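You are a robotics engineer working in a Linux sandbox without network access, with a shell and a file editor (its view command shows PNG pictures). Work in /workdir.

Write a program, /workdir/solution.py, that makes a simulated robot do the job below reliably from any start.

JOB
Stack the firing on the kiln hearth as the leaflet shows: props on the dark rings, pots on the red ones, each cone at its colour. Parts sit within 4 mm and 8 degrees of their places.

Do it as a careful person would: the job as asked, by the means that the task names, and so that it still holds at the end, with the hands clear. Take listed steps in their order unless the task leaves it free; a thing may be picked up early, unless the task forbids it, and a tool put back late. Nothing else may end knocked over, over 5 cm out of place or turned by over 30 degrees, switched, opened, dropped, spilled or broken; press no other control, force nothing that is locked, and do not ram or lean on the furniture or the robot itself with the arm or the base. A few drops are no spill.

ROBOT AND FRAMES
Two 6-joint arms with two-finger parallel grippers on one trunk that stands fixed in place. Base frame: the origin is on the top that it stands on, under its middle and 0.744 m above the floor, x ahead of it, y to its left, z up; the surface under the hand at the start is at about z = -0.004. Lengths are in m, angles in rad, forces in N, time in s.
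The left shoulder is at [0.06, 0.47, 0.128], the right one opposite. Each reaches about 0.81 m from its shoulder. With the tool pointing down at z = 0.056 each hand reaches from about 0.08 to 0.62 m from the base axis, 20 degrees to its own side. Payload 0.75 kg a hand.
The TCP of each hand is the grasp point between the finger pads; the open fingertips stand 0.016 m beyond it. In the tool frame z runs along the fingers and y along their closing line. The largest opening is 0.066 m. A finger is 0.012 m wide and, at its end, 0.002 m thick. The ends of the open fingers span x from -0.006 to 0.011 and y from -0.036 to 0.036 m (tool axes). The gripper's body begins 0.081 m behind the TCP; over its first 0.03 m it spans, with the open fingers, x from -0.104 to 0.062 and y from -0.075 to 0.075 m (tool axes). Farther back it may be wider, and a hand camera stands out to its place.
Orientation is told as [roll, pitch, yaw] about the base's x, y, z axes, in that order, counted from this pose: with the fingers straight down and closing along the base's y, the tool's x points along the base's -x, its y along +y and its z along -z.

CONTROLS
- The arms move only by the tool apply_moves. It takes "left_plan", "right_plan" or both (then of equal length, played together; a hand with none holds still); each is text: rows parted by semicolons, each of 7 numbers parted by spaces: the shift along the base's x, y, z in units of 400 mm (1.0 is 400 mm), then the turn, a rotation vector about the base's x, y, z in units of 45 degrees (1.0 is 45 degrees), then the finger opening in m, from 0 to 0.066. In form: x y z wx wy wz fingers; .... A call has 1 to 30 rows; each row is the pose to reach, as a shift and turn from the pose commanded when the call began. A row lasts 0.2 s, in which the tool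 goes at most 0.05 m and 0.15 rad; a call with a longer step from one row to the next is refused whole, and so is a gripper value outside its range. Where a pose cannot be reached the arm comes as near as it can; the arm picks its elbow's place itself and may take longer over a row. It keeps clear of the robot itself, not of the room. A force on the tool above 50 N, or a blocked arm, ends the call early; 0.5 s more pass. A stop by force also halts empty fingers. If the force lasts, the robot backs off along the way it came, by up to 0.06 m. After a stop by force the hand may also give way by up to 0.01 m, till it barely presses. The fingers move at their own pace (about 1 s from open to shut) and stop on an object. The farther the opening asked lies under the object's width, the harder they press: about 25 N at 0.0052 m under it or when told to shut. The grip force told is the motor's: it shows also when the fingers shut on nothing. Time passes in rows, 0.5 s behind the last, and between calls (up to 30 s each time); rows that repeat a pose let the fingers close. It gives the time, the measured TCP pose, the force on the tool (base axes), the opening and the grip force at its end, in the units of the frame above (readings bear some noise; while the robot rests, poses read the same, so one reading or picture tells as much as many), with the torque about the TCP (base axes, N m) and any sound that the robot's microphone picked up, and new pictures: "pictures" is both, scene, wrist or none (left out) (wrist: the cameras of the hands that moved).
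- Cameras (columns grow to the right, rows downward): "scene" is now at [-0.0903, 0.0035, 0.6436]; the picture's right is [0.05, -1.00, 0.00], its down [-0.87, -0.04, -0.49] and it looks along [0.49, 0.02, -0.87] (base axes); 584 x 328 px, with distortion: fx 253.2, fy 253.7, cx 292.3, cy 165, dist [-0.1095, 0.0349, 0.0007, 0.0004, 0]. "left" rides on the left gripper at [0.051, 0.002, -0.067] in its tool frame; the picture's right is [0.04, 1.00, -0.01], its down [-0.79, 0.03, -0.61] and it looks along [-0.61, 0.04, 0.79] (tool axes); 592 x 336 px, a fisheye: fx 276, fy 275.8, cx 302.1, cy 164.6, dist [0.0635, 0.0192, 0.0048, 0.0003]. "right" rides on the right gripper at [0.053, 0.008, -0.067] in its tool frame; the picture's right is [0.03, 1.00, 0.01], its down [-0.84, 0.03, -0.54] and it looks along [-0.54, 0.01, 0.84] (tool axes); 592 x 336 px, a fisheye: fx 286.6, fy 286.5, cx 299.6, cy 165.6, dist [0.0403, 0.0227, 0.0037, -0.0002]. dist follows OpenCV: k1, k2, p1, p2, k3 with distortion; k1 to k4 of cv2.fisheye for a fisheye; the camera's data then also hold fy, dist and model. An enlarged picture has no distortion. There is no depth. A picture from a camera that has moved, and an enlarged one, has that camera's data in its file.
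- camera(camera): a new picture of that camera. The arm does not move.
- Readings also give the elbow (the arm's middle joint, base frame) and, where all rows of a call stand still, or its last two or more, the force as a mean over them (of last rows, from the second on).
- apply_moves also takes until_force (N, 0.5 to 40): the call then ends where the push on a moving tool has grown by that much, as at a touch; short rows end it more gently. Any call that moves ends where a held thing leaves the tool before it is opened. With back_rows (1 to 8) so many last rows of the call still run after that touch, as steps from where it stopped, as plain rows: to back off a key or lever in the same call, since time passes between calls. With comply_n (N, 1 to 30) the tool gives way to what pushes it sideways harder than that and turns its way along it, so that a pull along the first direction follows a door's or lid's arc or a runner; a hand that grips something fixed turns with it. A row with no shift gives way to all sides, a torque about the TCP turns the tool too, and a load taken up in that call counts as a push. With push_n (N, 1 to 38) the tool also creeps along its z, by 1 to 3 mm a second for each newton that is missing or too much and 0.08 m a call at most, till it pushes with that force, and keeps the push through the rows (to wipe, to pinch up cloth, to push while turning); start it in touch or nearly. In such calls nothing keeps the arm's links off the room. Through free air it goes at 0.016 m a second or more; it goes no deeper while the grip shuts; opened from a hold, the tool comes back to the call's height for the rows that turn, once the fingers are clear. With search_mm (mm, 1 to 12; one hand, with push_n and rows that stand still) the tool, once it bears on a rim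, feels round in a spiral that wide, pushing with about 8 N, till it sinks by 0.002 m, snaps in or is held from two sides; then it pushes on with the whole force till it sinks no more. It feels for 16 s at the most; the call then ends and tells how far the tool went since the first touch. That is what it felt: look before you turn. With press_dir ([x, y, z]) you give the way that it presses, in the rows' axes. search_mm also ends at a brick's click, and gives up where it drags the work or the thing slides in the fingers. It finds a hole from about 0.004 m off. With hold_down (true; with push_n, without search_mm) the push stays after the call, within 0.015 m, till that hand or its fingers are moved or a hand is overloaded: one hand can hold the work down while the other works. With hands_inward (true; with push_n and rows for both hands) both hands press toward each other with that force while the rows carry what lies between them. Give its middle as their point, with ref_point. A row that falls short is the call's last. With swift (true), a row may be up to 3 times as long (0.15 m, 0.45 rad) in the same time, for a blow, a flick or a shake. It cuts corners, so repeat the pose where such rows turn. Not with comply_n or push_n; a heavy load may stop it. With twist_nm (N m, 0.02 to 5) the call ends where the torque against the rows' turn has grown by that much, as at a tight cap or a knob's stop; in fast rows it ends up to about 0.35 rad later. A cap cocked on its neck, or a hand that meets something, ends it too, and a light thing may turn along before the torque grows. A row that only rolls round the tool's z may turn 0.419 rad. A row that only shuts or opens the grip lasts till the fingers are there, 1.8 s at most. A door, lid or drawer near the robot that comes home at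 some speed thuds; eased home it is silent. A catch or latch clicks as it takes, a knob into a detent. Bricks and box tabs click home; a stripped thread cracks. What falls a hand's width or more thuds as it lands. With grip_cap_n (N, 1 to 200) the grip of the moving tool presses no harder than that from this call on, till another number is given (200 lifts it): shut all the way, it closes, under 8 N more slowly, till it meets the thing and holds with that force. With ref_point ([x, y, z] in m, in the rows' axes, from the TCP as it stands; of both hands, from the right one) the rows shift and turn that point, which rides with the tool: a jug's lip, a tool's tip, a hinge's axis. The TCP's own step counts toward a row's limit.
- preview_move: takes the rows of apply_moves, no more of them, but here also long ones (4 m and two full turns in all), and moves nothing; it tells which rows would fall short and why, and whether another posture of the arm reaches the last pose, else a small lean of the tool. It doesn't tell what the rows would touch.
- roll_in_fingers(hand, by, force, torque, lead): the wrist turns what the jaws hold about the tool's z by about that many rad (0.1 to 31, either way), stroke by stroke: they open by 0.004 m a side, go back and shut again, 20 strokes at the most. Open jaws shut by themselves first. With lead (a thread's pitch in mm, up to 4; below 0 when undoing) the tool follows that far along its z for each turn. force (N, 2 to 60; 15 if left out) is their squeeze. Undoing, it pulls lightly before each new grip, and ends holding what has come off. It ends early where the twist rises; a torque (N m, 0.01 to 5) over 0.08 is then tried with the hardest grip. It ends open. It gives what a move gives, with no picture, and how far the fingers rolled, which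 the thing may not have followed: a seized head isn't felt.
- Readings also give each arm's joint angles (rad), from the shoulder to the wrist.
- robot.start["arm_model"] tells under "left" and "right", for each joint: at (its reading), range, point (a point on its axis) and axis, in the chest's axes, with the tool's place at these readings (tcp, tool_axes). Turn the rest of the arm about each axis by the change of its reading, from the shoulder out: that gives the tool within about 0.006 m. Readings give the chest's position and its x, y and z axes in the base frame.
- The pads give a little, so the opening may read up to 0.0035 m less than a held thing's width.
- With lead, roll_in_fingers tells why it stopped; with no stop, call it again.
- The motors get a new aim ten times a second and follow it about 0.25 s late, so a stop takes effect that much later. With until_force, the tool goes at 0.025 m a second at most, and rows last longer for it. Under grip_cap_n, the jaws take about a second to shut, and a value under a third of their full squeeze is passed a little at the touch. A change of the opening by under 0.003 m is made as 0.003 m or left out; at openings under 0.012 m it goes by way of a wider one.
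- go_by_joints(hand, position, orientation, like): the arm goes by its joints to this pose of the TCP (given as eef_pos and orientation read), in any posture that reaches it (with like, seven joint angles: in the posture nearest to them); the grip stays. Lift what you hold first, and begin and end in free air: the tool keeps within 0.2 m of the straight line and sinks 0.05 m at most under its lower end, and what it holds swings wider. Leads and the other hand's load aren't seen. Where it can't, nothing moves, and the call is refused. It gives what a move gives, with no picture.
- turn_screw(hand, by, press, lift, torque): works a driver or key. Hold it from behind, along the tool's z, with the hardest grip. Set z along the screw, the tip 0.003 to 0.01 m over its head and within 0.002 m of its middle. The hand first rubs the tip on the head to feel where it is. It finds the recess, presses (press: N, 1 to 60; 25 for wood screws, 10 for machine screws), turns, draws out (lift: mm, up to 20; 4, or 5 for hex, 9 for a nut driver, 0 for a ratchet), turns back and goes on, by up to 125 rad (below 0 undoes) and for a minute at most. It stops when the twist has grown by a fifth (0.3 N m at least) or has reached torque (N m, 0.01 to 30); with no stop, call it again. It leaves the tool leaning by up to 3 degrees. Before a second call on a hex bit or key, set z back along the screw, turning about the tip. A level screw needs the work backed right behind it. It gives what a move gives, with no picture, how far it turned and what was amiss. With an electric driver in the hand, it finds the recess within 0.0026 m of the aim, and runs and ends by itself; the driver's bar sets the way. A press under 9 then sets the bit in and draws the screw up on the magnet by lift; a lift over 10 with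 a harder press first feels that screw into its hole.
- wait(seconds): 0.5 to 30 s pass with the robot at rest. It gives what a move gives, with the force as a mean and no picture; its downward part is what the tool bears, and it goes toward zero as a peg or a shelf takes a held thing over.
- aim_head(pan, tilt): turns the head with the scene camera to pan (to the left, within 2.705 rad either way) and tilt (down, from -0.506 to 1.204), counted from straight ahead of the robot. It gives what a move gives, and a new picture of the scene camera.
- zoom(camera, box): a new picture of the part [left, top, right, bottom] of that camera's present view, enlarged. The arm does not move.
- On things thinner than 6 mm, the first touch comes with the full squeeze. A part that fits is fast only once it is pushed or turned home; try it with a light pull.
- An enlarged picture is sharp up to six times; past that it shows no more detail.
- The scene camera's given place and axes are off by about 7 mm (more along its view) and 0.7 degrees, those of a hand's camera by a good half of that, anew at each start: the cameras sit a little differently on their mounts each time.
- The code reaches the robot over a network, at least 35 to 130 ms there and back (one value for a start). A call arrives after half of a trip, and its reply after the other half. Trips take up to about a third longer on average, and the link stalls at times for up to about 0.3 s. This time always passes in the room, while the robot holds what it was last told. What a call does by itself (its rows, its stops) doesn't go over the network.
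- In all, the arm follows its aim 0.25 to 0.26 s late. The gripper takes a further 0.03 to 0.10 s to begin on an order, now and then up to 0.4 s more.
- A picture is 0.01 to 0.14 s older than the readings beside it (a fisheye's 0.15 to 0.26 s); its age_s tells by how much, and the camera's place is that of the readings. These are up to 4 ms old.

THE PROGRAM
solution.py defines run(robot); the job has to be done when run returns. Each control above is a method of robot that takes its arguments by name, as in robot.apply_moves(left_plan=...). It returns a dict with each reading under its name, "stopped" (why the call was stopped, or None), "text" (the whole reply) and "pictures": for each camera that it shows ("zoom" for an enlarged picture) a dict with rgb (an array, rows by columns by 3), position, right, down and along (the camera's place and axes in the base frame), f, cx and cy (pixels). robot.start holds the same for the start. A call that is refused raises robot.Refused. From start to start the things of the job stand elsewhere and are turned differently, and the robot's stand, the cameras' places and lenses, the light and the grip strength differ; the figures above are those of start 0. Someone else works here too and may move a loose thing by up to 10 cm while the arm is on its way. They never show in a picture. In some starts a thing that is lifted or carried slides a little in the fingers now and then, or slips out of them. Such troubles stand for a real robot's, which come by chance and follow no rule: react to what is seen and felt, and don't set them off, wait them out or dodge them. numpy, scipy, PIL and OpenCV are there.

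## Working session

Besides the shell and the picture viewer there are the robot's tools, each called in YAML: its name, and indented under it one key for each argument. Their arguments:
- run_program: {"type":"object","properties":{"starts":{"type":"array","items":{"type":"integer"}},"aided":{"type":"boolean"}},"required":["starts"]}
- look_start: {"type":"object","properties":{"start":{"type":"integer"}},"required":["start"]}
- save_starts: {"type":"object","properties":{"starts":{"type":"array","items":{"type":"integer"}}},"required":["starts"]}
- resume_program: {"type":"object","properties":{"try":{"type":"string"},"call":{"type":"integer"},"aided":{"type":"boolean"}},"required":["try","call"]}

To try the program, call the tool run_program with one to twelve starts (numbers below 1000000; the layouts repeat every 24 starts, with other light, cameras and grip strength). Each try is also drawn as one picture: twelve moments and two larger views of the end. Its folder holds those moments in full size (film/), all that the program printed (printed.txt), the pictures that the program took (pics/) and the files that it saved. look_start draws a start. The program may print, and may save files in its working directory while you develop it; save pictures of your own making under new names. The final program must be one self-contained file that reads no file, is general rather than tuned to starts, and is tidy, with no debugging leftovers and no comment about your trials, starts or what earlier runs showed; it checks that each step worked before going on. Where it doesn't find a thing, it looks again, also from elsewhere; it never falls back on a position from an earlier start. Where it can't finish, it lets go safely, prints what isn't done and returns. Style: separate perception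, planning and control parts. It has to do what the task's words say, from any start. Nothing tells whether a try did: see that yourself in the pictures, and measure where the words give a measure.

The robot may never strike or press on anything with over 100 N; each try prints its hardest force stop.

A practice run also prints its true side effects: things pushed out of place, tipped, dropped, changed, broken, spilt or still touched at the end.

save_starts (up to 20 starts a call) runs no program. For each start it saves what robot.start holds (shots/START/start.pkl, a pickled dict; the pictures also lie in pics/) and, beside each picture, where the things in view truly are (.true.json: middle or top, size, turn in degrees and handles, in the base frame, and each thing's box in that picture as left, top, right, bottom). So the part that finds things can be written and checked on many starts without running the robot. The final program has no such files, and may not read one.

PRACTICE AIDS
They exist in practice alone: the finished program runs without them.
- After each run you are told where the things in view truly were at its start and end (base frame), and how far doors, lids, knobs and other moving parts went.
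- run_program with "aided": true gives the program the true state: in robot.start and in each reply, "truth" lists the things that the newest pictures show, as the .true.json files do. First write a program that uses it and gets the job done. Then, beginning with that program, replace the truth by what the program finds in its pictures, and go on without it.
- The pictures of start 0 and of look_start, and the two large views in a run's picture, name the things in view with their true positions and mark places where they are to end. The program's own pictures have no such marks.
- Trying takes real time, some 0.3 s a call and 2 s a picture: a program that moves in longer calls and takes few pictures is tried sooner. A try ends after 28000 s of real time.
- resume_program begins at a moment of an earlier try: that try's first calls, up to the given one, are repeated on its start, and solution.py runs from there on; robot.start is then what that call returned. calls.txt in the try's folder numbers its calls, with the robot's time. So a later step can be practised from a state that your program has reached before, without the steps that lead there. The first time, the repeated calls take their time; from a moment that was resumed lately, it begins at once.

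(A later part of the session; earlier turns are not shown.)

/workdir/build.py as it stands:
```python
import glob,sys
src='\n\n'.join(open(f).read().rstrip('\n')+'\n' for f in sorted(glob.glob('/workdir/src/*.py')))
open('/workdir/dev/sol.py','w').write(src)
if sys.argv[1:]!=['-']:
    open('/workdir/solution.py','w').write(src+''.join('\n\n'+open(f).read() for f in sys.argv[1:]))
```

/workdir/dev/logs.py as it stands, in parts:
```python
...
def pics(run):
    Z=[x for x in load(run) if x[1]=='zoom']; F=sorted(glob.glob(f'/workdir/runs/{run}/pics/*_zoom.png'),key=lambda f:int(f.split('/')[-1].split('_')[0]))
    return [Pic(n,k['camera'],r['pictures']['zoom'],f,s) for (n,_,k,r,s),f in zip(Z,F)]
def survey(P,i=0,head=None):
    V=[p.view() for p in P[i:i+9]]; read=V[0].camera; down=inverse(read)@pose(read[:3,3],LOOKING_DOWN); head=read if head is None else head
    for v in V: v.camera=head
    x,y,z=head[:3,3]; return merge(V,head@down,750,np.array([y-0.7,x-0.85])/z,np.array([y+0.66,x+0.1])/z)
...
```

```bash
cd /workdir && cat src/30_planning.py
```

```text
# ======================================================================================
# Planning: grips, routes and the choice of the next move
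# ======================================================================================

LEANS = np.array([0, 10, 20, 30, 40, 45, 50, 60, 70, 90, 110, 120, 130, 135, 140, 160, 180]) * DEG
LEANS = np.r_[-LEANS[-2:0:-1], LEANS]
STEEPEST, STEEPEST_AT_LEDGE = 56 * DEG, 78 * DEG
CANTS = np.array([-11, -5, 0, 5, 11]) * DEG
HOVER, STAND_OFF, ROOMY, WARY = 0.02, 0.065, 0.025, 0.04
MIDWAY = (0.15, 0.0)
AWKWARD, DEAD_END = 12, 50
PUSH_LENGTH, PUSH_HEIGHT, PUSH_OPENING = 0.06, 6 * MM, 4 * MM


def backed(hand, distance):
    return hand @ pose(-distance * UP)


def clearance(poses, balls, things, cap=ROOMY):
    """For each pose, how near the balls (x, y, z, radius) that ride on it come to any thing."""
    points, least = apply_each(poses, balls[:, :3]), np.full((len(poses), len(balls)), cap)
    radii, slack = np.broadcast_to(balls[:, 3], least.shape), cap + balls[:, 3].max()
    low, high = points.min((0, 1)), points.max((0, 1))
    for thing in things:
        corners = thing.corners
        bounds = corners.min(0) - slack, corners.max(0) + slack
        if (bounds[0] < high).all() and (bounds[1] > low).all():
            near = np.ones(least.shape, bool)
            for axis in range(3):
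                near &= (points[..., axis] > bounds[0][axis]) & (points[..., axis] < bounds[1][axis])
            distances = thing.shape.distance(apply(inverse(thing.pose), points[near])) - radii[near]
            least[near] = np.minimum(least[near], distances)
    return least.min(1)


def lowest(poses, balls):
    return (apply_each(poses, balls[:, :3])[..., 2] - balls[:, 3]).min(1)


def as_balls(points):
    return np.c_[points, np.zeros(len(points))]


def finger_balls(opening):
    return as_balls(np.concatenate([points + [0, side * opening / 2, 0] for side, points in zip(SIDES, FINGER_POINTS)]))


OPEN_HAND = np.concatenate([HAND_BALLS, finger_balls(WIDEST)])


@dataclass
class Move:
    """One arm takes a part to a seat or aside, or pushes it; grip is the hand's pose in the part's frame."""
    cost: float
    arm: object = None
    part: Thing = None
    grip: np.ndarray = None
    goal: np.ndarray = None
    seat: Seat = None
    pushing: bool = False


def cheapest(moves):
    return min(moves, key=lambda move: move.cost, default=Move(np.inf))


def awkwardness(angles, room, leans):
    """A cost for little room, for a leaning hand and for joints that come near their limits."""
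    cramp = 0.15 / (0.05 + leeway(angles).min(0).clip(0)) + 0.06 * angles[0, :, 5] ** 2
    return 0.03 / np.maximum(room, MM) + (leans / 0.45) ** 2 + cramp


def handiest(costs):
    return costs[0] < costs.min() + 6


class Planner:
    """Chooses moves and ways. failures holds poses of the hand that are better not tried again."""

    def __init__(self, world, arms):
        self.world, self.arms = world, arms
        self.failures = []

    def width(self, part):
        return part.kind.grip[1] * MM * self.world.scale

    def opening(self, part):
        return min(self.width(part) + 17 * MM, WIDEST)

    def grips(self, part):
        """Poses of the hand in a part's frame, by the closing line of the fingers and by lean."""
        spins = np.pi / 2 + all_round(24 if part.kind.round else 4 if part.kind in CONES else 2)
        cants = [0] if part.kind.round or part.kind in SHELVES else CANTS
        lines = np.array([rot_z(spin) @ rot_x(cant) for spin, cant in product(spins, cants)])
        low = part.kind in CONES and part.fallen
        height, lift, depth = (CONE_FOOT / 2, 0, 0.5) if low else (part.kind.grip[0], 5, 2.5)
        heights = (height * self.world.scale + lift * np.abs(np.sin(LEANS) * np.cos(LEANS))) * MM
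        heights = heights + np.abs(lines[:, 2:, 1]) * self.width(part) / 2
        points = heights[..., None] * UP + depth * MM * np.sin(LEANS)[:, None] * lines[:, None, :, 0]
        return pose(points, lines[:, None] @ pointing(0, LEANS)) @ pose(-PINCH)

    def room(self, arm, angles, opening, things, spared=-2 * MM):
        """How near the arm comes to anything along ways of joint angles, which run down the first axis.

        The fingers are not kept off things that end less than spared above their tips."""
        forearms, hands = arm.linkage.links(angles.reshape(-1, 6))
        level = (hands @ pose(PINCH))[:, 2, 3].min() + spared
        tall = [thing for thing in things if thing.corners[:, 2].max() > level]
        gaps = [clearance(hands, finger_balls(opening), tall), clearance(hands, HAND_BALLS, things) - 2 * MM,
                lowest(hands, HAND_BALLS) - self.world.table - 2 * MM, clearance(forearms, FOREARM_BALLS, things)]
        return np.reshape(gaps, (-1, angles.shape[1])).min(0)

    def grip_costs(self, arm, part, placements, grips, things, wanted=True, least=3 * MM):
        """How awkward each grip is at each placement of a part; infinite where it cannot be had."""
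        hands = (np.array(placements)[:, None, None] @ grips).reshape(-1, 4, 4)
        leans, costs = np.arccos(-hands[:, 2, 2].clip(-1, 1)), np.full(len(hands), np.inf)
        wanted = np.tile(np.broadcast_to(wanted, grips.shape[:-2]).ravel(), len(placements))
        foot = apply(placements[0], part.shape.hull)[:, 2].min()
        at_ledge = part.kind in CONES and foot > self.world.table + 0.1
        usable = np.flatnonzero(wanted & (leans < (STEEPEST_AT_LEDGE if at_ledge else STEEPEST)))
        if part.kind not in SHELVES:
            usable = usable[lowest(hands[usable], finger_balls(self.opening(part))) > foot + least - 2.5 * MM]
        angles = arm.linkage.angles(np.array([hands[usable], shifted(hands[usable], HOVER * UP)]
                                             + [backed(hands[usable], share * STAND_OFF) for share in (0.45, 1)]))
        reachable = leeway(angles).min(0) > 0
        usable, angles = usable[reachable], angles[:, reachable]
        if len(usable):
            room = self.room(arm, angles, self.opening(part), things, 0.03 if part.kind in SHELVES else -2 * MM)
            costs[usable] = np.where(room < least, np.inf, awkwardness(angles, room, leans[usable]))
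            costs[usable] += 200 * (WARY - clearance(hands[usable], OPEN_HAND, ROBOT_BODY, WARY))
            for failure in self.failures:
                costs[usable] += 3 * (length(step_between(failure, hands[usable]) / ([0.03] * 3 + [0.45] * 3)) < 1)
        askew = (grips[..., 2, 1] / 0.08) ** 2 + (0 if part.kind.round else 4 * grips[..., 1, 1] ** 2)
        return costs.reshape((len(placements),) + grips.shape[:-2]) + askew

    def taking(self, arm, part, placements, things, wanted=True):
        grips = self.grips(part)
        if part.kind in SHELVES + (HOLDER,):
            own = clearance(grips.reshape(-1, 4, 4), HAND_BALLS, [replace(part, pose=pose())])
            wanted = wanted & (own > 4 * MM).reshape(grips.shape[:2])
        return self.grip_costs(arm, part, placements, grips, things, wanted)

    def putting(self, arm, part, placements, things, wanted=np.ones((1, 1), bool)):
        """Like taking(), but a round part may be put down turned any way."""
        if part.kind.round:
            return self.taking(arm, part, placements, things, wanted.any(0)).min(1, keepdims=True)
        return self.taking(arm, part, placements, things, wanted)

    def release(self, arm, part, grip, goals):
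        """The handiest of some goals for a part that is in the hand; a round one may be turned."""
        spins = pose(rotation=rot_z(all_round(48 if part.kind.round else 1)))
        goals, things = [goal @ spin for goal in goals for spin in spins], self.world.besides(part)
        costs = self.grip_costs(arm, part, goals, grip[None, None], things, least=-2 * MM) if goals else np.inf
        if np.isinf(np.min(costs)):
            raise Trouble(f'the {part.kind.name} cannot be put down as it is held')
        return goals[costs.argmin()]

    def refuge(self, arm, part, grip):
        """A free place on the table for a part that is in the hand: upright, or else as it hangs."""
        with suppress(Trouble):
            return self.release(arm, part, grip, [goal for goals in self.free_places(part) for goal in goals])
        hanging = pointing(all_round(12), 0) @ grip[:3, :3].T
        return self.release(arm, part, grip, [goal for spot in self.free_spots(part)
                                              for goal in part.shape.resting(hanging, spot)])

    def clutter(self, part):
        return self.world.besides(part) + self.world.rack + BASE_PLATES

    def free_spots(self, part, avoided=()):
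        """Roomy points on the table, those between the arms first."""
        grid = np.array(list(product(np.arange(0.03, 0.48, 0.015), np.arange(-0.42, 0.33, 0.015), [self.world.table])))
        breadth = part.shape.half[1] - 0.015 if part.kind in SHELVES else part.shape.radius
        room = clearance(pose(grid), as_balls([0.01 * UP]), self.clutter(part), 0.13) - breadth
        for thing in avoided:
            room[length(grid - thing.middle) < 0.14] = 0
        merit = np.where(room > 0.022, np.minimum(room, 0.06) - 0.12 * length(grid[:, :2] - MIDWAY), -np.inf)
        spots = []
        while len(spots) < 10 and np.isfinite(merit.max()):
            spots.append(grid[merit.argmax()])
            merit[length(grid - spots[-1]) < 0.055] = -np.inf
        return spots

    def free_places(self, part, avoided=()):
        """For each free spot, the ways in which a part can stand there."""
        for spot in self.free_spots(part, avoided):
            goals = upright(*spot, all_round(1 if part.kind.round else 12))
            goals = goals[clearance(goals, as_balls(part.shape.skin), self.clutter(part)) > 0.01]
            if len(goals):
                yield goals

    def move_from(self, costs, arm, part, goals):
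        index = np.unravel_index(costs.argmin(), costs.shape)
        return Move(costs[index], arm, part, self.grips(part)[index[1:]], goals[index[0]])

    def direct(self, part, seat):
        things, goals = self.world.besides(part), [self.world.goal(seat)]
        return replace(cheapest(
            self.move_from(self.taking(arm, part, [part.pose], things) + self.putting(arm, part, goals, things), arm, part, goals)
            for arm in self.arms), seat=seat)

    def aside(self, part, seat, avoided=()):
        """The best move to a free spot, for going on to a seat from there."""
        things = self.world.besides(part)
        later = things + self.world.to_come(seat)
        takes = {arm: self.taking(arm, part, [part.pose], things) for arm in self.arms}
        puts = {arm: self.putting(arm, part, [self.world.goal(seat)], later) for arm in self.arms}
        moves = []
        for goals in self.free_places(part, avoided):
            onward = [(self.taking(arm, part, goals, later, handiest(put)) + put).min((1, 2), keepdims=True)
                      for arm, put in puts.items()]
            for arm, take in takes.items():
                costs = take + self.putting(arm, part, goals, things, handiest(take)) + np.min(onward, 0).clip(0, DEAD_END)
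                moves.append(self.move_from(costs, arm, part, goals))
        return cheapest(moves)

    def stand_up(self, part):
        """The best move that turns a fallen part toward upright, or else lays it where that can be done."""
        def placements(angles, spots):
            rotations = np.concatenate([rot_z(all_round(12)) @ turn(angle * axis) for angle in angles])
            return np.concatenate([part.shape.resting(rotations @ part.pose[:3, :3], spot) for spot in spots])

        things, tilt, spots = self.world.besides(part), tilt_of(part.pose), self.free_spots(part)[:6]
        axis = unit(np.cross(part.pose[:3, 2], UP)) if tilt < 170 * DEG else part.pose[:3, 0]
        if part.kind in CONES and self.world.ledges():
            turned = placements([tilt], self.world.ledges())
        else:
            other = tilt - np.pi if part.kind in PROPS else min(tilt - 8 * DEG, 85 * DEG)
            turned = placements([min(tilt, 93 * DEG), other], spots)
        rises = (part.pose @ self.grips(part))[..., 2, :]
        level = (np.abs(rises[..., 1]) < 0.3) & (rises[..., 2] < -np.cos(STEEPEST))
        toppling = 15 * length(turned[:, None, None, :2, 2]) * (tilt < 135 * DEG)
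        takes = {arm: self.taking(arm, part, [part.pose], things) for arm in self.arms}
        puts = {arm: self.taking(arm, part, turned, things, level) + toppling for arm in self.arms}
        moves = [self.move_from(takes[arm] + puts[arm], arm, part, turned) for arm in self.arms]
        for spot in spots:
            laid = placements([0], [spot])
            onward = np.min([self.taking(arm, part, laid, things, np.isfinite(put).any(0)) + put.min(0)
                             for arm, put in puts.items()], (0, 2, 3))[:, None, None]
            for arm, take in takes.items():
                costs = take + self.taking(arm, part, laid, things, handiest(take)) + onward + 2
                moves.append(self.move_from(costs, arm, part, laid))
        return cheapest(moves)

    def remove(self, part):
        """A move that gets a part to a free spot and upright, or makes room for that."""
        move = self.stand_up(part) if part.fallen else self.aside(part, self.world.seat_for(part))
        return move if np.isfinite(move.cost) else self.unblock(part)

    def tidy(self):
        """A move that deals with a part which has fallen over, or onto something; or None.

        A cone that lies on the table has to wait for the top shelf."""
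        for part in self.world.parts:
            perched = part in self.world.loose() and part.corners[:, 2].min() > self.world.table + 5 * MM
            due = part.fallen and (part.kind not in CONES or self.world.ledges())
            if part.kind not in SHELVES and (due or perched):
                move = self.remove(part)
                if np.isfinite(move.cost):
                    return move
        return None

    def least_cost(self, part, placement, things):
        return min(self.taking(arm, part, [placement], things).min() for arm in self.arms)

    def pushes(self, part, way):
        """For each arm, the best move in which its shut fingers push a part in a direction."""
        things, corners = self.world.besides(part), part.corners
        ahead = shifted(part.pose, np.outer([0, 0.25, 0.5, 1, 2, 3], PUSH_LENGTH * way))
        gaps = clearance(ahead, as_balls(part.shape.skin), self.clutter(part), 0.08)
        if gaps[:4].min() < min(gaps[0], 0.01) - 2 * MM:
            return []
        rear, run_up = ((part.middle - corners) @ way).max(), 0.01 + 0.3 * np.ptp(corners[:, 2])
        start = np.r_[part.middle[:2], corners[:, 2].min() + PUSH_HEIGHT] - (rear + run_up) * way
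        stroke, (yaws, leans) = (run_up + PUSH_LENGTH) * way, np.transpose(list(product(all_round(12), LEANS)))
        yaws, leans = yaws[np.abs(leans) < STEEPEST], leans[np.abs(leans) < STEEPEST]
        hands = pose(np.linspace(start, start + stroke, 4)[:, None], pointing(yaws, leans)) @ pose(-PINCH)
        moves = []
        for arm in self.arms:
            angles = arm.linkage.angles(np.r_[backed(hands[:1], STAND_OFF), hands, backed(hands[-1:], STAND_OFF)])
            room = np.minimum(self.room(arm, angles, PUSH_OPENING, things),
                              self.room(arm, angles[:2], PUSH_OPENING, [part]) + 2 * MM)
            usable = (room > 3 * MM) & (leeway(angles).min(0) > 0)
            costs = np.where(usable, awkwardness(angles, room, leans) + 300 * (0.08 - gaps.mean()), np.inf)
            grip = inverse(part.pose) @ hands[0, costs.argmin()]
            moves.append(Move(costs.min(), arm, part, grip, shifted(part.pose, stroke), pushing=True))
        return moves

    def unblock(self, part):
        """A move that takes the nearest loose neighbour away from a part, or else pushes it into the open."""
        neighbours = [other for other in self.world.loose() if other is not part and other.kind not in SHELVES]
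        for other in sorted(neighbours, key=lambda thing: length(thing.middle - part.middle)):
            if length(other.middle - part.middle) < 0.14:
                move = self.aside(other, self.world.seat_for(other), [part])
                if np.isfinite(move.cost):
                    return move
        stuck = part in self.world.loose() and np.isinf(self.least_cost(part, part.pose, self.world.besides(part)))
        return cheapest(move for way in rot_z(all_round(24))[..., 0] if stuck for move in self.pushes(part, way))

    def rescue(self, step):
        """A move that takes away a part which this step would put out of reach."""
        built = self.world.besides(*self.world.loose()) + [self.world.phantom(seat) for seat in step]
        for part in self.world.loose():
            if part.kind not in SHELVES + (step[0].kind,) and self.least_cost(part, part.pose, built) > 7:
                now = self.least_cost(part, part.pose, self.world.besides(*self.world.loose()))
                if now < self.least_cost(part, part.pose, built) - 1:
                    move = self.remove(part)
                    if np.isfinite(move.cost):
                        return move
        return None

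    def first_seat(self, seats):
        """The seat to fill first: the one left if the handiest is taken away again and again."""
        fixed, ghosts = self.world.besides(*self.world.loose()), {seat: self.world.phantom(seat) for seat in seats}
        while len(ghosts) > 1:
            del ghosts[min(ghosts, key=lambda seat: self.least_cost(
                ghosts[seat], ghosts[seat].pose, fixed + [ghosts[other] for other in ghosts if other is not seat]))]
        return next(iter(ghosts))

    def unload(self, base):
        """A move that takes the topmost part off another."""
        rider = self.world.riders(base)[-1]
        move = self.unload(rider) if self.world.riders(rider) else self.remove(rider)
        if np.isinf(move.cost):
            raise Trouble(f'the {base.kind.name} cannot be unloaded')
        return move

    def next_move(self, seats):
        """The next move toward filling some seats."""
        taken = [seat for seat in seats if self.world.occupant(seat)]
        if taken and self.world.riders(self.world.occupant(taken[0])):
            return self.unload(self.world.occupant(taken[0]))
        seat = taken[0] if taken else self.first_seat(seats)
        parts = [self.world.occupant(seat)] if taken else [part for part in self.world.loose() if part.kind is seat.kind]
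        rivals = [seat] + [other for other in seats if other.kind is seat.kind and other is not seat]
        moves = [[self.direct(part, rival) for part in parts] for rival in rivals[:len(parts)]]
        if not moves:
            raise Trouble(f'no {seat.kind.name} is to be found')
        move = moves[0][linear_sum_assignment([[min(move.cost, 15) for move in row] for row in moves])[1][0]]
        if move.cost > AWKWARD:
            move = cheapest(moves[0] + [self.aside(part, seat) for part in parts])
        for hemmed in (parts, [replace(parts[0], pose=upright(*MIDWAY, self.world.table))]):
            if move.cost > DEAD_END:
                move = cheapest([move] + [self.unblock(part) for part in hemmed])
        if np.isinf(move.cost):
            raise Trouble(f'no {seat.kind.name} can be taken to its place')
        return move

    def route(self, arm, goal, opening, load=None, ignored=()):
        """Joint angles to pass, one after the other, on a clear way to a pose of the hand.

        load holds points, in the hand's frame, of what it carries."""
        ends, things = np.array([arm.hand, goal]), self.world.besides(*ignored)
        balls = np.concatenate([HAND_BALLS, finger_balls(opening)] + ([] if load is None else [as_balls(load)]))

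        def room(angles):
            forearms, hands = arm.linkage.links(angles)
            return np.array([np.minimum(clearance(hands, balls, things), clearance(forearms, FOREARM_BALLS, things)),
                             np.minimum(lowest(hands, balls) - self.world.table - 0.06, ROOMY)])

        def penalty(start, end):
            angles = np.linspace(start, end, 3 + int((np.abs(end - start) * (LEVERS + 0.08)).sum() / 0.02))
            hands, found = arm.linkage.hand(angles), room(angles)
            away = length(hands[:, None, :3, 3] - ends[:, :3, 3])
            wanted = np.minimum((at_ends[:, None] + np.array([0.15, 0.7])[:, None, None] * away).min(2), ROOMY)
            if found[0].min() < min(at_ends[0].min() - MM, 4 * MM):
                return np.inf
            return 40 * np.maximum(wanted - found - MM, 0).max()

        inward = unit((arm.linkage.shoulder[:3, 3] - ends[:, :3, 3]) * [1, 1, 0])
        vias = arm.linkage.angles(np.array([shifted(end, rise * UP + pull * way) for end, way in zip(ends, inward)
                                            for rise in (0.03, 0.06, 0.1, 0.16, 0.24) for pull in (0, 0.03, 0.1, 0.22)]))
        vias = vias[(leeway(vias) > 0) & (room(vias)[0] > 5 * MM)]
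        nodes = np.concatenate([[arm.angles, arm.linkage.angles(goal)], vias])
        at_ends, checked = room(nodes[:2]), set()
        costs = length((nodes[:, None] - nodes) * LEVERS) + 0.04
        while True:
            totals, before = dijkstra(costs, indices=0, return_predecessors=True)
            if np.isinf(totals[1]):
                raise Trouble(f'there is no clear way for the {arm.name} arm')
            path = [1]
            while path[0] != 0:
                path.insert(0, before[path[0]])
            fresh = set(zip(path, path[1:])) - checked
            if not fresh:
                return nodes[path[1:]]
            for start, end in fresh:
                costs[start, end] += penalty(nodes[start], nodes[end])
            checked |= fresh

    def vantage(self, arm, target, yaw, distance, height, lean):
        """A safe pose of the hand, about as given, from which its camera sees a point; or None."""
        hand = pose(np.r_[target[:2] - distance * rot_z(yaw)[:2, 0], height], pointing(yaw, lean))
        inward = unit((arm.linkage.shoulder[:3, 3] - hand[:3, 3]) * [1, 1, 0])
        for pull in np.arange(0, 0.25, 0.02):
            position = hand[:3, 3] + pull * inward
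            hands = pose([position], pointing(np.arctan2(*(target - position)[1::-1]), lean))
            if leeway(arm.linkage.angles(hands)) > 0.12 and clearance(hands, OPEN_HAND, self.world.besides(), 0.06) > 0.05:
                return hands[0]
        return None
```

```bash
cd /workdir && cat src/40_control.py src/13_robot.py; cat dev/t24.py dev/t15.py
```

```text
# ======================================================================================
# Control: the cameras and the arms
# ======================================================================================

ROW_SHIFT, ROW_TURN, CALL_ROWS, CALL_TURN = 0.04, 0.115, 30, 2.0


def camera_pose(picture):
    axes = np.array([picture['right'], picture['down'], picture['along']]).T
    return pose(picture['position'], Rotation.from_matrix(axes).as_matrix())


class Camera:
    """Takes enlarged pictures, as these have no distortion."""

    def __init__(self, robot, name):
        self.robot, self.name, self.lens = robot, name, robot.start['pictures'][name]

    def pixels(self, slopes):
        """Where rays, given as x / z and y / z, lie in the camera's plain picture."""
        lens, radius = self.lens, length(slopes)[:, None] + 1e-9
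        angle = np.arctan(radius) if lens['model'] == 'fisheye' else radius
        bent = angle * (1 + lens['dist'][0] * angle ** 2 + lens['dist'][1] * angle ** 4)
        return slopes * bent / radius * [lens['f'], lens['fy']] + [lens['cx'], lens['cy']]

    def zoom(self, centre, half):
        """A view that reaches about so far to either side of a ray, with the camera's pose as read."""
        size = np.array(self.lens['rgb'].shape[1::-1])
        left, middle, right = self.pixels(np.array(centre) + [[-half, 0], [0, 0], [half, 0]])
        row = np.clip(middle[1], 20, size[1] - 20)
        rise = min(row, size[1] - row, (right[0] - left[0]) * size[1] / size[0] / 2)
        box = [np.clip(left[0], 0, size[0] - 40), row - rise, np.clip(right[0], 40, size[0]), row + rise]
        picture = self.robot.zoom(camera=self.name, box=[round(edge) for edge in box])['pictures']['zoom']
        return View(picture['rgb'], picture['f'], (picture['cx'], picture['cy']), camera_pose(picture))

    def frame(self, camera, points, margin, aspect=1.0):
        """A view of points and a margin around them, from a known camera pose."""
        local = apply(inverse(camera), points)
        depth = np.maximum(local[:, 2:], 0.04)
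        low, high = ((local[:, :2] - margin) / depth).min(0), ((local[:, :2] + margin) / depth).max(0)
        low, high = np.clip([low, high], -1.4, 1.4)
        view = self.zoom((low + high) / 2, max(*(high - low) * [1, aspect] / 2, 0.15))
        view.camera = camera
        return view


class Head:
    """The scene camera, which is aimed at the table once and then stays."""

    def __init__(self, robot):
        self.robot, self.camera = robot, Camera(robot, 'scene')
        self.pose = self.downward = None

    def aim(self, pan):
        self.robot.aim_head(pan=pan, tilt=1.08)
        self.pose = camera_pose(self.robot.camera(camera='scene')['pictures']['scene'])
        self.downward = inverse(self.pose) @ pose(self.pose[:3, 3], LOOKING_DOWN)

    def survey(self):
        """The whole table in one sharp view, as if the camera looked straight down."""
        tiles = [self.camera.zoom(centre, 0.34) for centre in product((-0.55, 0, 0.55), (-0.36, 0, 0.34))]
        for tile in tiles:
            tile.camera = self.pose
        x, y, z = self.pose[:3, 3]
        return merge(tiles, self.pose @ self.downward, 750, np.array([y - 0.7, x - 0.85]) / z,
                     np.array([y + 0.66, x + 0.1]) / z)

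    def look(self, points, margin):
        return self.camera.frame(self.pose, points, margin, 1.8)

    def glance(self):
        """The whole table in one coarse view."""
        view = self.camera.zoom((0, 0), 1.0)
        view.camera = self.pose
        return view


class Arm:
    """One arm with its gripper and its camera.

    Friction leaves each joint short of its command, on the side that it comes from. So the
    commands lead by that lag, and what remains of it after a move is remembered for the next."""

    def __init__(self, robot, name, side):
        self.robot, self.name, self.side, self.state = robot, name, side, robot.start
        self.nominal = self.linkage = Linkage(pose((0.06, side * 0.47, 0.128)))
        self.rest = pose((0.3, side * 0.5, 0.28), pointing(0, 0))
        self.camera, self.white = Camera(robot, name), None
        self.mount = inverse(self.reading) @ camera_pose(self.camera.lens)
        self.command, self.in_step, self.opening, self.laden = self.reading, False, WIDEST, False
        self.rising, self.lag_errors = np.zeros(6, int), np.zeros((2, 6))

    @property
    def reading(self):
        rotation = Rotation.from_euler('xyz', self.state[f'{self.name}_orientation']).as_matrix()
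        return pose(self.state[f'{self.name}_eef_pos'], rotation @ pointing(0, 0))

    @property
    def angles(self):
        return self.nominal.angles(self.reading)

    @property
    def hand(self):
        """Where the hand truly is."""
        return self.linkage.hand(self.angles)

    @property
    def gap(self):
        return self.state[f'{self.name}_opening']

    @property
    def holds(self):
        return self.opening == 0 and self.gap > 2 * MM

    def look(self, points, margin):
        return self.camera.frame(self.hand @ self.mount, points, margin)

    def send(self, commands, exact=True):
        """Play rows of joint commands, in as many calls as it takes."""
        hands = self.nominal.hand(np.array(commands))
        while len(hands):
            steps = step_between(self.command, hands[:CALL_ROWS])
            steps = steps[np.maximum.accumulate(length(steps[:, 3:])) < CALL_TURN]
            rows = np.c_[steps[:, :3] / 0.4, steps[:, 3:] / (45 * DEG), np.full(len(steps), self.opening)]
            plan = '; '.join(' '.join(f'{value:.6f}' for value in row) for row in rows)
            self.state = self.robot.apply_moves(**{f'{self.name}_plan': plan})
            self.command, hands = hands[len(steps) - 1], hands[len(steps):]
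            if self.state['stopped'] or (exact and 'out of reach' in self.state['text']):
                self.command, self.in_step = self.reading, False
                reason = self.state['stopped'] or 'out of reach'
                raise Trouble(f'the {self.name} arm did not get there: {reason.split(";")[0]}')

    def eased(self, start, goal, pace=1.0):
        """Rows of joint angles that start and end gently."""
        hands = self.nominal.hand(np.linspace(start, goal, 21))
        rates = 20 * step_between(hands[:-1], hands[1:])
        rows = max(length(rates[:, :3]).max() / ROW_SHIFT, length(rates[:, 3:]).max() / ROW_TURN) / pace
        ticks = np.arange(int(np.ceil(rows + min(2.5, 2.5 * rows + 0.5)))) + 0.5
        speeds = np.minimum(np.minimum(ticks, ticks[::-1]) / 2.5, 1)
        return start + np.r_[0, np.cumsum(speeds) / speeds.sum(), 1][:, None] * (goal - start)

    def lags(self, angles):
        """By how much the readings exceed the commands while the joints fall, and while they rise."""
        laden = self.laden and self.holds
        upper, forearm, hand = np.sin(np.cumsum(angles[:, [1, 2, 4]], 1) + [0.196, 0, 0]).T
        elbow_load = laden * (0.3 * forearm + 0.2 * hand)
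        torques = np.c_[0.459 * upper + 0.3 * forearm + 0.084 * hand + 0.2 * laden * upper + 0.65 * elbow_load, elbow_load]
        lags = np.tile([[[2.3, 8, 12, 2.8, 4.5, 4.5]], [[-2.7, -6, -3, -2.4, -3, -3.5]]], (len(angles), 1))
        lags[..., 1:3] += [[[61, 25]], [[20, 25]]] * torques
        return lags / 1000 + self.lag_errors[:, None]

    def strain(self):
        """How far the hand is held off its command by something other than friction."""
        falling, rising = self.nominal.angles(self.command) + self.lags(self.angles[None])[:, 0]
        return length((self.nominal.hand(np.clip(self.angles, rising, falling)) - self.reading)[:3, 3])

    def glide(self, goal, pace=1.0):
        """Move the joints together to a goal, through free air."""
        start = self.angles
        moving = np.abs(goal - start) * LEVERS > 0.25 * MM
        self.rising = np.where(moving, goal > start, self.rising)
        path = self.eased(start, goal, pace)
        falling, rising = path - self.lags(path)
        self.send(np.where(moving, np.where(self.rising, rising, falling), self.nominal.angles(self.command)))
        errors = self.lag_errors[self.rising, range(6)] + 0.25 * moving * (self.angles - goal)
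        self.lag_errors[self.rising, range(6)] = np.clip(errors, -0.02, 0.02)

    def reach(self, hand):
        """Bring the hand slowly to a pose nearby."""
        goal = self.linkage.angles(hand)
        if leeway(goal) < -0.1 or np.abs(goal - self.angles).max() > 1:
            raise Trouble(f'the {self.name} hand cannot get there')
        self.glide(goal, 0.4)

    def shift(self, offset):
        self.send(self.nominal.angles(shifted(self.command, np.outer([0.5, 1], offset))))

    def steer(self, point, target, way, tolerance, brink=0.0):
        """Lead a point of the hand along a direction to a target, in steps that keep it in line.

        It waits to be in line within a tolerance before the brink, which lies so far short of the
        target, and it gives up where it meets something. Returns what is left of the way."""
        error, unspent, patience = target - apply(self.hand, point), 0.0, 1.0
        for _ in range(30):
            ahead = error @ way
            blocked = unspent > 0.02 or (unspent > 2.5 * MM and self.strain() > 4.5 * MM)
            if ahead < 0.8 * MM or (ahead < 2.2 * MM and unspent > 1.2 * MM) or blocked:
                break
            aside, to_brink = error - ahead * way, ahead - brink
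            if length(aside) < patience * tolerance or not -MM < to_brink < 6 * MM:
                advance = max(0.45 * to_brink, 1.5 * MM)
            else:
                advance, patience = max(0.45 * (to_brink - 3 * MM), 0), 1.2 * patience
            step = 0.9 * aside + advance * way
            self.shift(step)
            before, error = error, target - apply(self.hand, point)
            unspent = 0.0 if (before - error) @ unit(step) > 0.7 * MM else unspent + length(step)
        return error

    def spread(self, opening):
        """Move the fingers alone."""
        self.opening = min(opening, WIDEST)
        self.send([self.nominal.angles(self.command)] * 3)

    def withdraw(self):
        """Go to the rest pose from any pose in free air."""
        angles = np.delete(self.state[f'{self.name}_joint angles'], 2) * [-self.side, 1, 1, -self.side, 1, -self.side]
        if angles[2] < 0.3:
            # With the wrist at its stop, an overstretched elbow can only bend the right way.
            cocked = np.r_[angles[:4], 2.21, angles[5]]
            self.send(self.eased(angles, cocked, 0.3), exact=False)
            self.send(self.eased(cocked, np.r_[cocked[0], cocked[1] - 0.3, 0.7, cocked[3:]], 0.4), exact=False)
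        self.state = self.robot.go_by_joints(hand=self.name, position=self.rest[:3, 3].tolist(), orientation=[0, 0, 0])
        self.in_step = length(self.reading[:3, 3] - self.rest[:3, 3]) < 0.03
        self.command = self.rest if self.in_step else self.reading
        if not self.in_step:
            raise Trouble(f'the {self.name} arm did not get to its rest')
# ======================================================================================
# The robot's own build
# ======================================================================================

UPPER_ARM, FOREARM, WRIST_TO_TCP = np.array([0.05955, 0, 0.3]), 0.3, 0.1997
JOINTS_LOW = np.array([-2.2, -1.3, 0.5, -2.6, 0.3, -2.98])
JOINTS_HIGH = np.array([2.2, 1.17, 2.85, 2.6, 2.14, 2.98])
LEVERS = np.array([0.5, 0.5, 0.36, 0.2, 0.2, 0.05])
WIDEST = 0.066
PINCH = np.array([3.4, 0, 15.5]) * MM


class Linkage:
    """An arm's kinematics; offsets are the true joint angles less those that are read."""

    def __init__(self, shoulder, offsets=0.0):
        self.shoulder, self.offsets = shoulder, offsets

    def links(self, angles):
        """The poses of the forearm (at the elbow) and of the hand."""
        q = np.moveaxis(angles + self.offsets, -1, 0)
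        upper = rot_z(q[0]) @ rot_y(q[1])
        forearm = self.shoulder @ pose(upper @ UPPER_ARM, upper @ rot_y(q[2]))
        wrist = pose(FOREARM * UP, rot_z(q[3]) @ rot_y(q[4]) @ rot_z(q[5]))
        return forearm, forearm @ wrist @ pose(WRIST_TO_TCP * UP)

    def hand(self, angles):
        return self.links(angles)[1]

    def angles(self, hand):
        """The joint angles for poses of the hand; out of reach the elbow is straight."""
        local = inverse(self.shoulder) @ hand @ pose(-WRIST_TO_TCP * UP)
        x, y, z = np.moveaxis(local[..., :3, 3], -1, 0)
        upper, crook = length(UPPER_ARM), np.arctan2(UPPER_ARM[0], UPPER_ARM[2])
        bend = np.arccos(np.clip((x * x + y * y + z * z - upper ** 2 - FOREARM ** 2) / (2 * upper * FOREARM), -1, 1))
        slant = np.arctan2(np.hypot(x, y), z) - np.arctan2(FOREARM * np.sin(bend), upper + FOREARM * np.cos(bend))
        wrist = (rot_z(np.arctan2(y, x)) @ rot_y(slant + bend)).swapaxes(-1, -2) @ local[..., :3, :3]
        return np.stack([np.arctan2(y, x), slant - crook, bend + crook,
                         np.arctan2(wrist[..., 1, 2], wrist[..., 0, 2]), np.arccos(np.clip(wrist[..., 2, 2], -1, 1)),
                         np.arctan2(wrist[..., 2, 1], -wrist[..., 2, 0])], -1) - self.offsets


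def leeway(angles):
    """How far the joint that is nearest to its limit is from it."""
    return np.minimum(angles - JOINTS_LOW, JOINTS_HIGH - angles).min(-1)


def pointing(yaw, lean):
    """The hand's rotation with its fingers down, then leant to point toward a yaw."""
    return rot_z(yaw) @ rot_y(np.pi - np.asarray(lean))


def finger_sections(side, grown=0.0):
    """Cross sections of one shut finger in the tool frame, from its tip to the gripper's body."""
    table = [(15.5, -1.5, 8.4, -0.1, 1.45), (-22, -15.2, 15.8, 3.7, 18.1), (-32, -19, 25, 4.7, 25),
             (-50, -26, 28, 6.5, 34), (-81, -26, 24, 9, 42)]
    return [rectangle(x1 - x0 + 2 * grown, y1 - y0 + 2 * grown, z + grown, (x0 + x1) / 2, side * (y0 + y1) / 2)
            for z, x0, x1, y0, y1 in table]


def finger_tip_shape(side):
    tip, root = finger_sections(side)[:2]
    shape = Shape(walls(root, tip) + [tip], spacing=1)
    shape.crease[:] = False
    return shape


def finger_shape(side):
    sections = finger_sections(side, 0.6)
    return Shape([], plain=[face for upper, lower in zip(sections, sections[1:]) for face in block(lower, upper)])


def finger_points(side):
    """Points along the edges and the back of one shut finger."""
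    sections = np.array(finger_sections(side))
    rails = np.concatenate([sections, (sections + np.roll(sections, 1, 1))[:, 1::2] / 2], 1)
    return MM * np.concatenate([np.linspace(lower, upper, count, endpoint=False).reshape(-1, 3)
                                for lower, upper, count in zip(rails, rails[1:], (4, 1, 2, 2))])


def balls(low, high, radius=12.0):
    """Balls (x, y, z, radius) that fill a box."""
    low, high = np.array(low) + 0.75 * radius, np.array(high) - 0.75 * radius
    axes = [np.linspace(a, b, 2 + int((b - a) / (1.8 * radius))) for a, b in zip(low, high)]
    return MM * np.array([centre + (radius,) for centre in product(*axes)])


def fixture(lower, upper):
    return Thing(ROBOT, Shape([], plain=block(lower, upper)), pose())


SIDES = (-1, 1)
FINGER_TIPS, FINGERS = [finger_tip_shape(side) for side in SIDES], [finger_shape(side) for side in SIDES]
FINGER_POINTS = [finger_points(side) for side in SIDES]
HAND_BALLS = np.concatenate([balls((-36, -75, -125), (36, 75, -81)), balls((-104, -24, -160), (-36, 24, -81), 15),
                             balls((36, -13, -105), (65, 19, -54)), balls((-36, -42, -225), (36, 42, -125), 30)])
FOREARM_BALLS = MM * np.array([(0, 0, z, 42) for z in range(0, 301, 50)])
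ROBOT_BODY = [fixture(circle(58, 0), circle(58, 25)), fixture(rectangle(72, 72, 25), rectangle(72, 72, 82)),
              fixture(rectangle(44, 40, 82, -2), rectangle(100, 40, 380, -110))]
ROBOT_BODY += [fixture(*(circle(radius, z, 55, side * 470) for z in (5, top)))
               for side in SIDES for radius, top in ((100, 30), (80, 160))]
BASE_PLATES = [fixture(*(rectangle(310, 210, z, 13, side * 470) for z in (-2, 5))) for side in SIDES]


def fingers_at(hand, opening):
    return [Thing(ROBOT, shape, hand @ pose((0, side * opening / 2, 0))) for side, shape in zip(SIDES, FINGERS)]
from logs import *
run=sys.argv[1]; P=pics(run); v=survey(P); cv2.imwrite('/tmp/s.png',cv2.resize(v.rgb[...,::-1],None,fx=0.6,fy=0.6,interpolation=cv2.INTER_AREA))
for sc in (0.89,0.94,0.99,1.04,1.09):
    h=Finder(v).near(standing(HEARTH,hearth_shape(sc),(0.36,0),0),0.3,0.03,0.02); print(sc,'%.3f'%h.score,h.pose[:3,3],'%.1f %.1f'%(yaw_of(h.pose)/DEG,tilt_of(h.pose)/DEG))
s=P[-1].snap; print(s['scale'],s['hearth'][:3,3],yaw_of(s['hearth'])/DEG,s['white'],s['backdrop'],step_between(v.camera,s['head']))
for n,T,sc in s['parts']: print(n,T[:3,3],'%.0f %.2f'%(tilt_of(T)/DEG,sc))
from logs import *
for r in sys.argv[1:]:
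    r=os.path.basename(r)
    if r.isdigit():
        log=pickle.load(open(f'/workdir/runs/007_start{r}/log.pkl','rb')); V=[viewof(c) for c in zooms(log,'tile')]
        c=V[0].camera[:3,3]; M=merge(V,pose(c,LOOKING_DOWN),750,np.array([c[1]-0.7,c[0]-0.85])/c[2],np.array([c[1]+0.66,c[0]+0.1])/c[2])
    else: M=survey(pics(r))
    t=time.time(); w=World(M); [w.read_tabs(M,p) for p in w.parts if p.kind is HOLDER]
    print(r,'missing',[k.name for k in w.missing()],'odd',[(p.kind.name,float(round(p.score,2)),round(tilt_of(p.pose)/DEG)) for p in w.parts if p.fallen or p.score<0.8 or p.pose[2,3]>0.03],''.join(s.kind.name[0] for s in w.steps[-1]),'%.0fs'%(time.time()-t),flush=True)
```

```bash
cd /workdir && python3 build.py - && cd dev && cat > /tmp/v1.py <<'E'
import sys; sys.path.insert(0,'/workdir/dev')
from logs import *
out=[]
for run in ['032_start171','021_start34','017_start0']:
    P=pics(run); v=survey(P); out.append(cv2.resize(v.rgb[...,::-1],(1100,770),interpolation=cv2.INTER_AREA)); print(v.rgb.shape)
cv2.imwrite('/tmp/s.png',np.vstack(out[:2]))
E
python3 /tmp/v1.py; cat dry.py
```

```text
(1109, 1588, 3)
(1109, 1588, 3)
(1109, 1588, 3)
"""Dry run of the planner on surveyed layouts, no robot."""
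from geo import *; import sys,time,os
np.set_printoptions(precision=3,suppress=True,linewidth=200)
KINDS={k.name:k for k in SHELVES+SMALL_KINDS}
def world_of(d):
    w=World.__new__(World); w.scale=d['scale']; w.white=d['white']; w.backdrop=d['backdrop']; w.shapes={k:k.build(w.scale) for k in (HEARTH,)+SHELVES+SMALL_KINDS}
    w.hearth=Thing(HEARTH,w.shapes[HEARTH],d['hearth']); w.leaflet=Thing(LEAFLET,leaflet_shape(d['leaflet'][0]),d['leaflet'][1])
    w.parts=[Thing(KINDS[n],w.shapes[KINDS[n]],T,s) for n,T,s in d['parts']]; w.rack=[Thing(KINDS[n],w.shapes[KINDS[n]],T) for n,T in d['rack']]
    w.last_seen={}; w.steps=leaflet_steps(); w.seats=[s for st in w.steps for s in st]; return w
def layout(s):
    f=f'/workdir/dev/world{s}.pkl'
    if not os.path.exists(f):
        log=pickle.load(open(f'/workdir/runs/007_start{s}/log.pkl','rb')); V=[viewof(c) for c in zooms(log,'tile')]
        c=V[0].camera[:3,3]; M=merge(V,pose(c,LOOKING_DOWN),750,np.array([c[1]-0.7,c[0]-0.85])/c[2],np.array([c[1]+0.66,c[0]+0.1])/c[2]); w=World(M); print(s,'missing',[k.name for k in w.missing()])
        pickle.dump(dict(scale=w.scale,white=w.white,backdrop=w.backdrop,hearth=w.hearth.pose,leaflet=(w.leaflet.shape.half[0]*2000,w.leaflet.pose),parts=[(p.kind.name,p.pose,p.score) for p in w.parts],rack=[(p.kind.name,p.pose) for p in w.rack]),open(f,'wb'))
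    return world_of(pickle.load(open(f,'rb')))
class Fake:
    def __init__(s,name,side): s.name=name; s.side=side; s.linkage=s.nominal=Linkage(pose((0.06,side*0.47,0.128))); s.hand=s.rest=pose((0.3,side*0.5,0.28),pointing(0,0)); s.opening=s.gap=0.066; s.n=[]
    @property
    def angles(s): return s.linkage.angles(s.hand)
    def glide(s,q,*a,**k): s.hand=s.linkage.hand(q); s.n.append(round(s.hand[2,3]*100))
def dry(w,verbose,most=34):
    arms=[Fake('left',1),Fake('right',-1)]; P=Planner(w,arms); H={a:Handler(a,w,P) for a in arms}; out=[]
    nv=[sum(P.vantage(a,w.hearth.middle,a.side*y,*st) is not None for y,*st in VANTAGES) for a in arms]
    try:
        for _ in range(most):
            seats=w.pending()
            if not seats: break
            t0=time.time(); m=P.tidy() or P.rescue(seats) or P.next_move(seats); t1=time.time(); a=m.arm; j=H[a]; a.n=[]; a.opening=a.gap=P.opening(m.part); out.append(m); p0=m.part.pose[:2,3]
            j.travel(backed(m.part.pose@m.grip,STAND_OFF)); a.hand=shifted(m.part.pose@m.grip,HOVER*UP); a.opening=a.gap=P.width(m.part); a.n.append('|'); j.part,j.grip=m.part,m.grip
            g=P.release(a,m.part,m.grip,[m.goal]); j.travel(shifted(g@m.grip,HOVER*UP)); j.part=None; m.part.pose=g; a.opening=P.opening(m.part); a.hand=backed(g@m.grip,STAND_OFF); a.n.append('|'); j.travel(a.rest)
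            if verbose: print('%-12s %-5s %-5s cost %5.1f lean %3.0f'%(m.part.kind.name,a.name,'seat' if m.seat else 'aside',m.cost,np.arctan2(-m.grip[2,0],-m.grip[2,2])/DEG),p0,g[:2,3],'tilt %.0f'%(tilt_of(g)/DEG),'%.1fs %.1fs'%(t1-t0,time.time()-t1),*a.n)
    except Trouble as t: print('TROUBLE',t,out and out[-1].part.kind.name)
    return nv,len(out),[(m.part.kind.name,round(m.cost)) for m in out if m.cost>(12 if m.seat else 22)][:5]
if __name__=='__main__':
    for s in map(int,sys.argv[1:]): t=time.time(); print(s,*dry(layout(s),len(sys.argv)==2),'%.0fs'%(time.time()-t))
```

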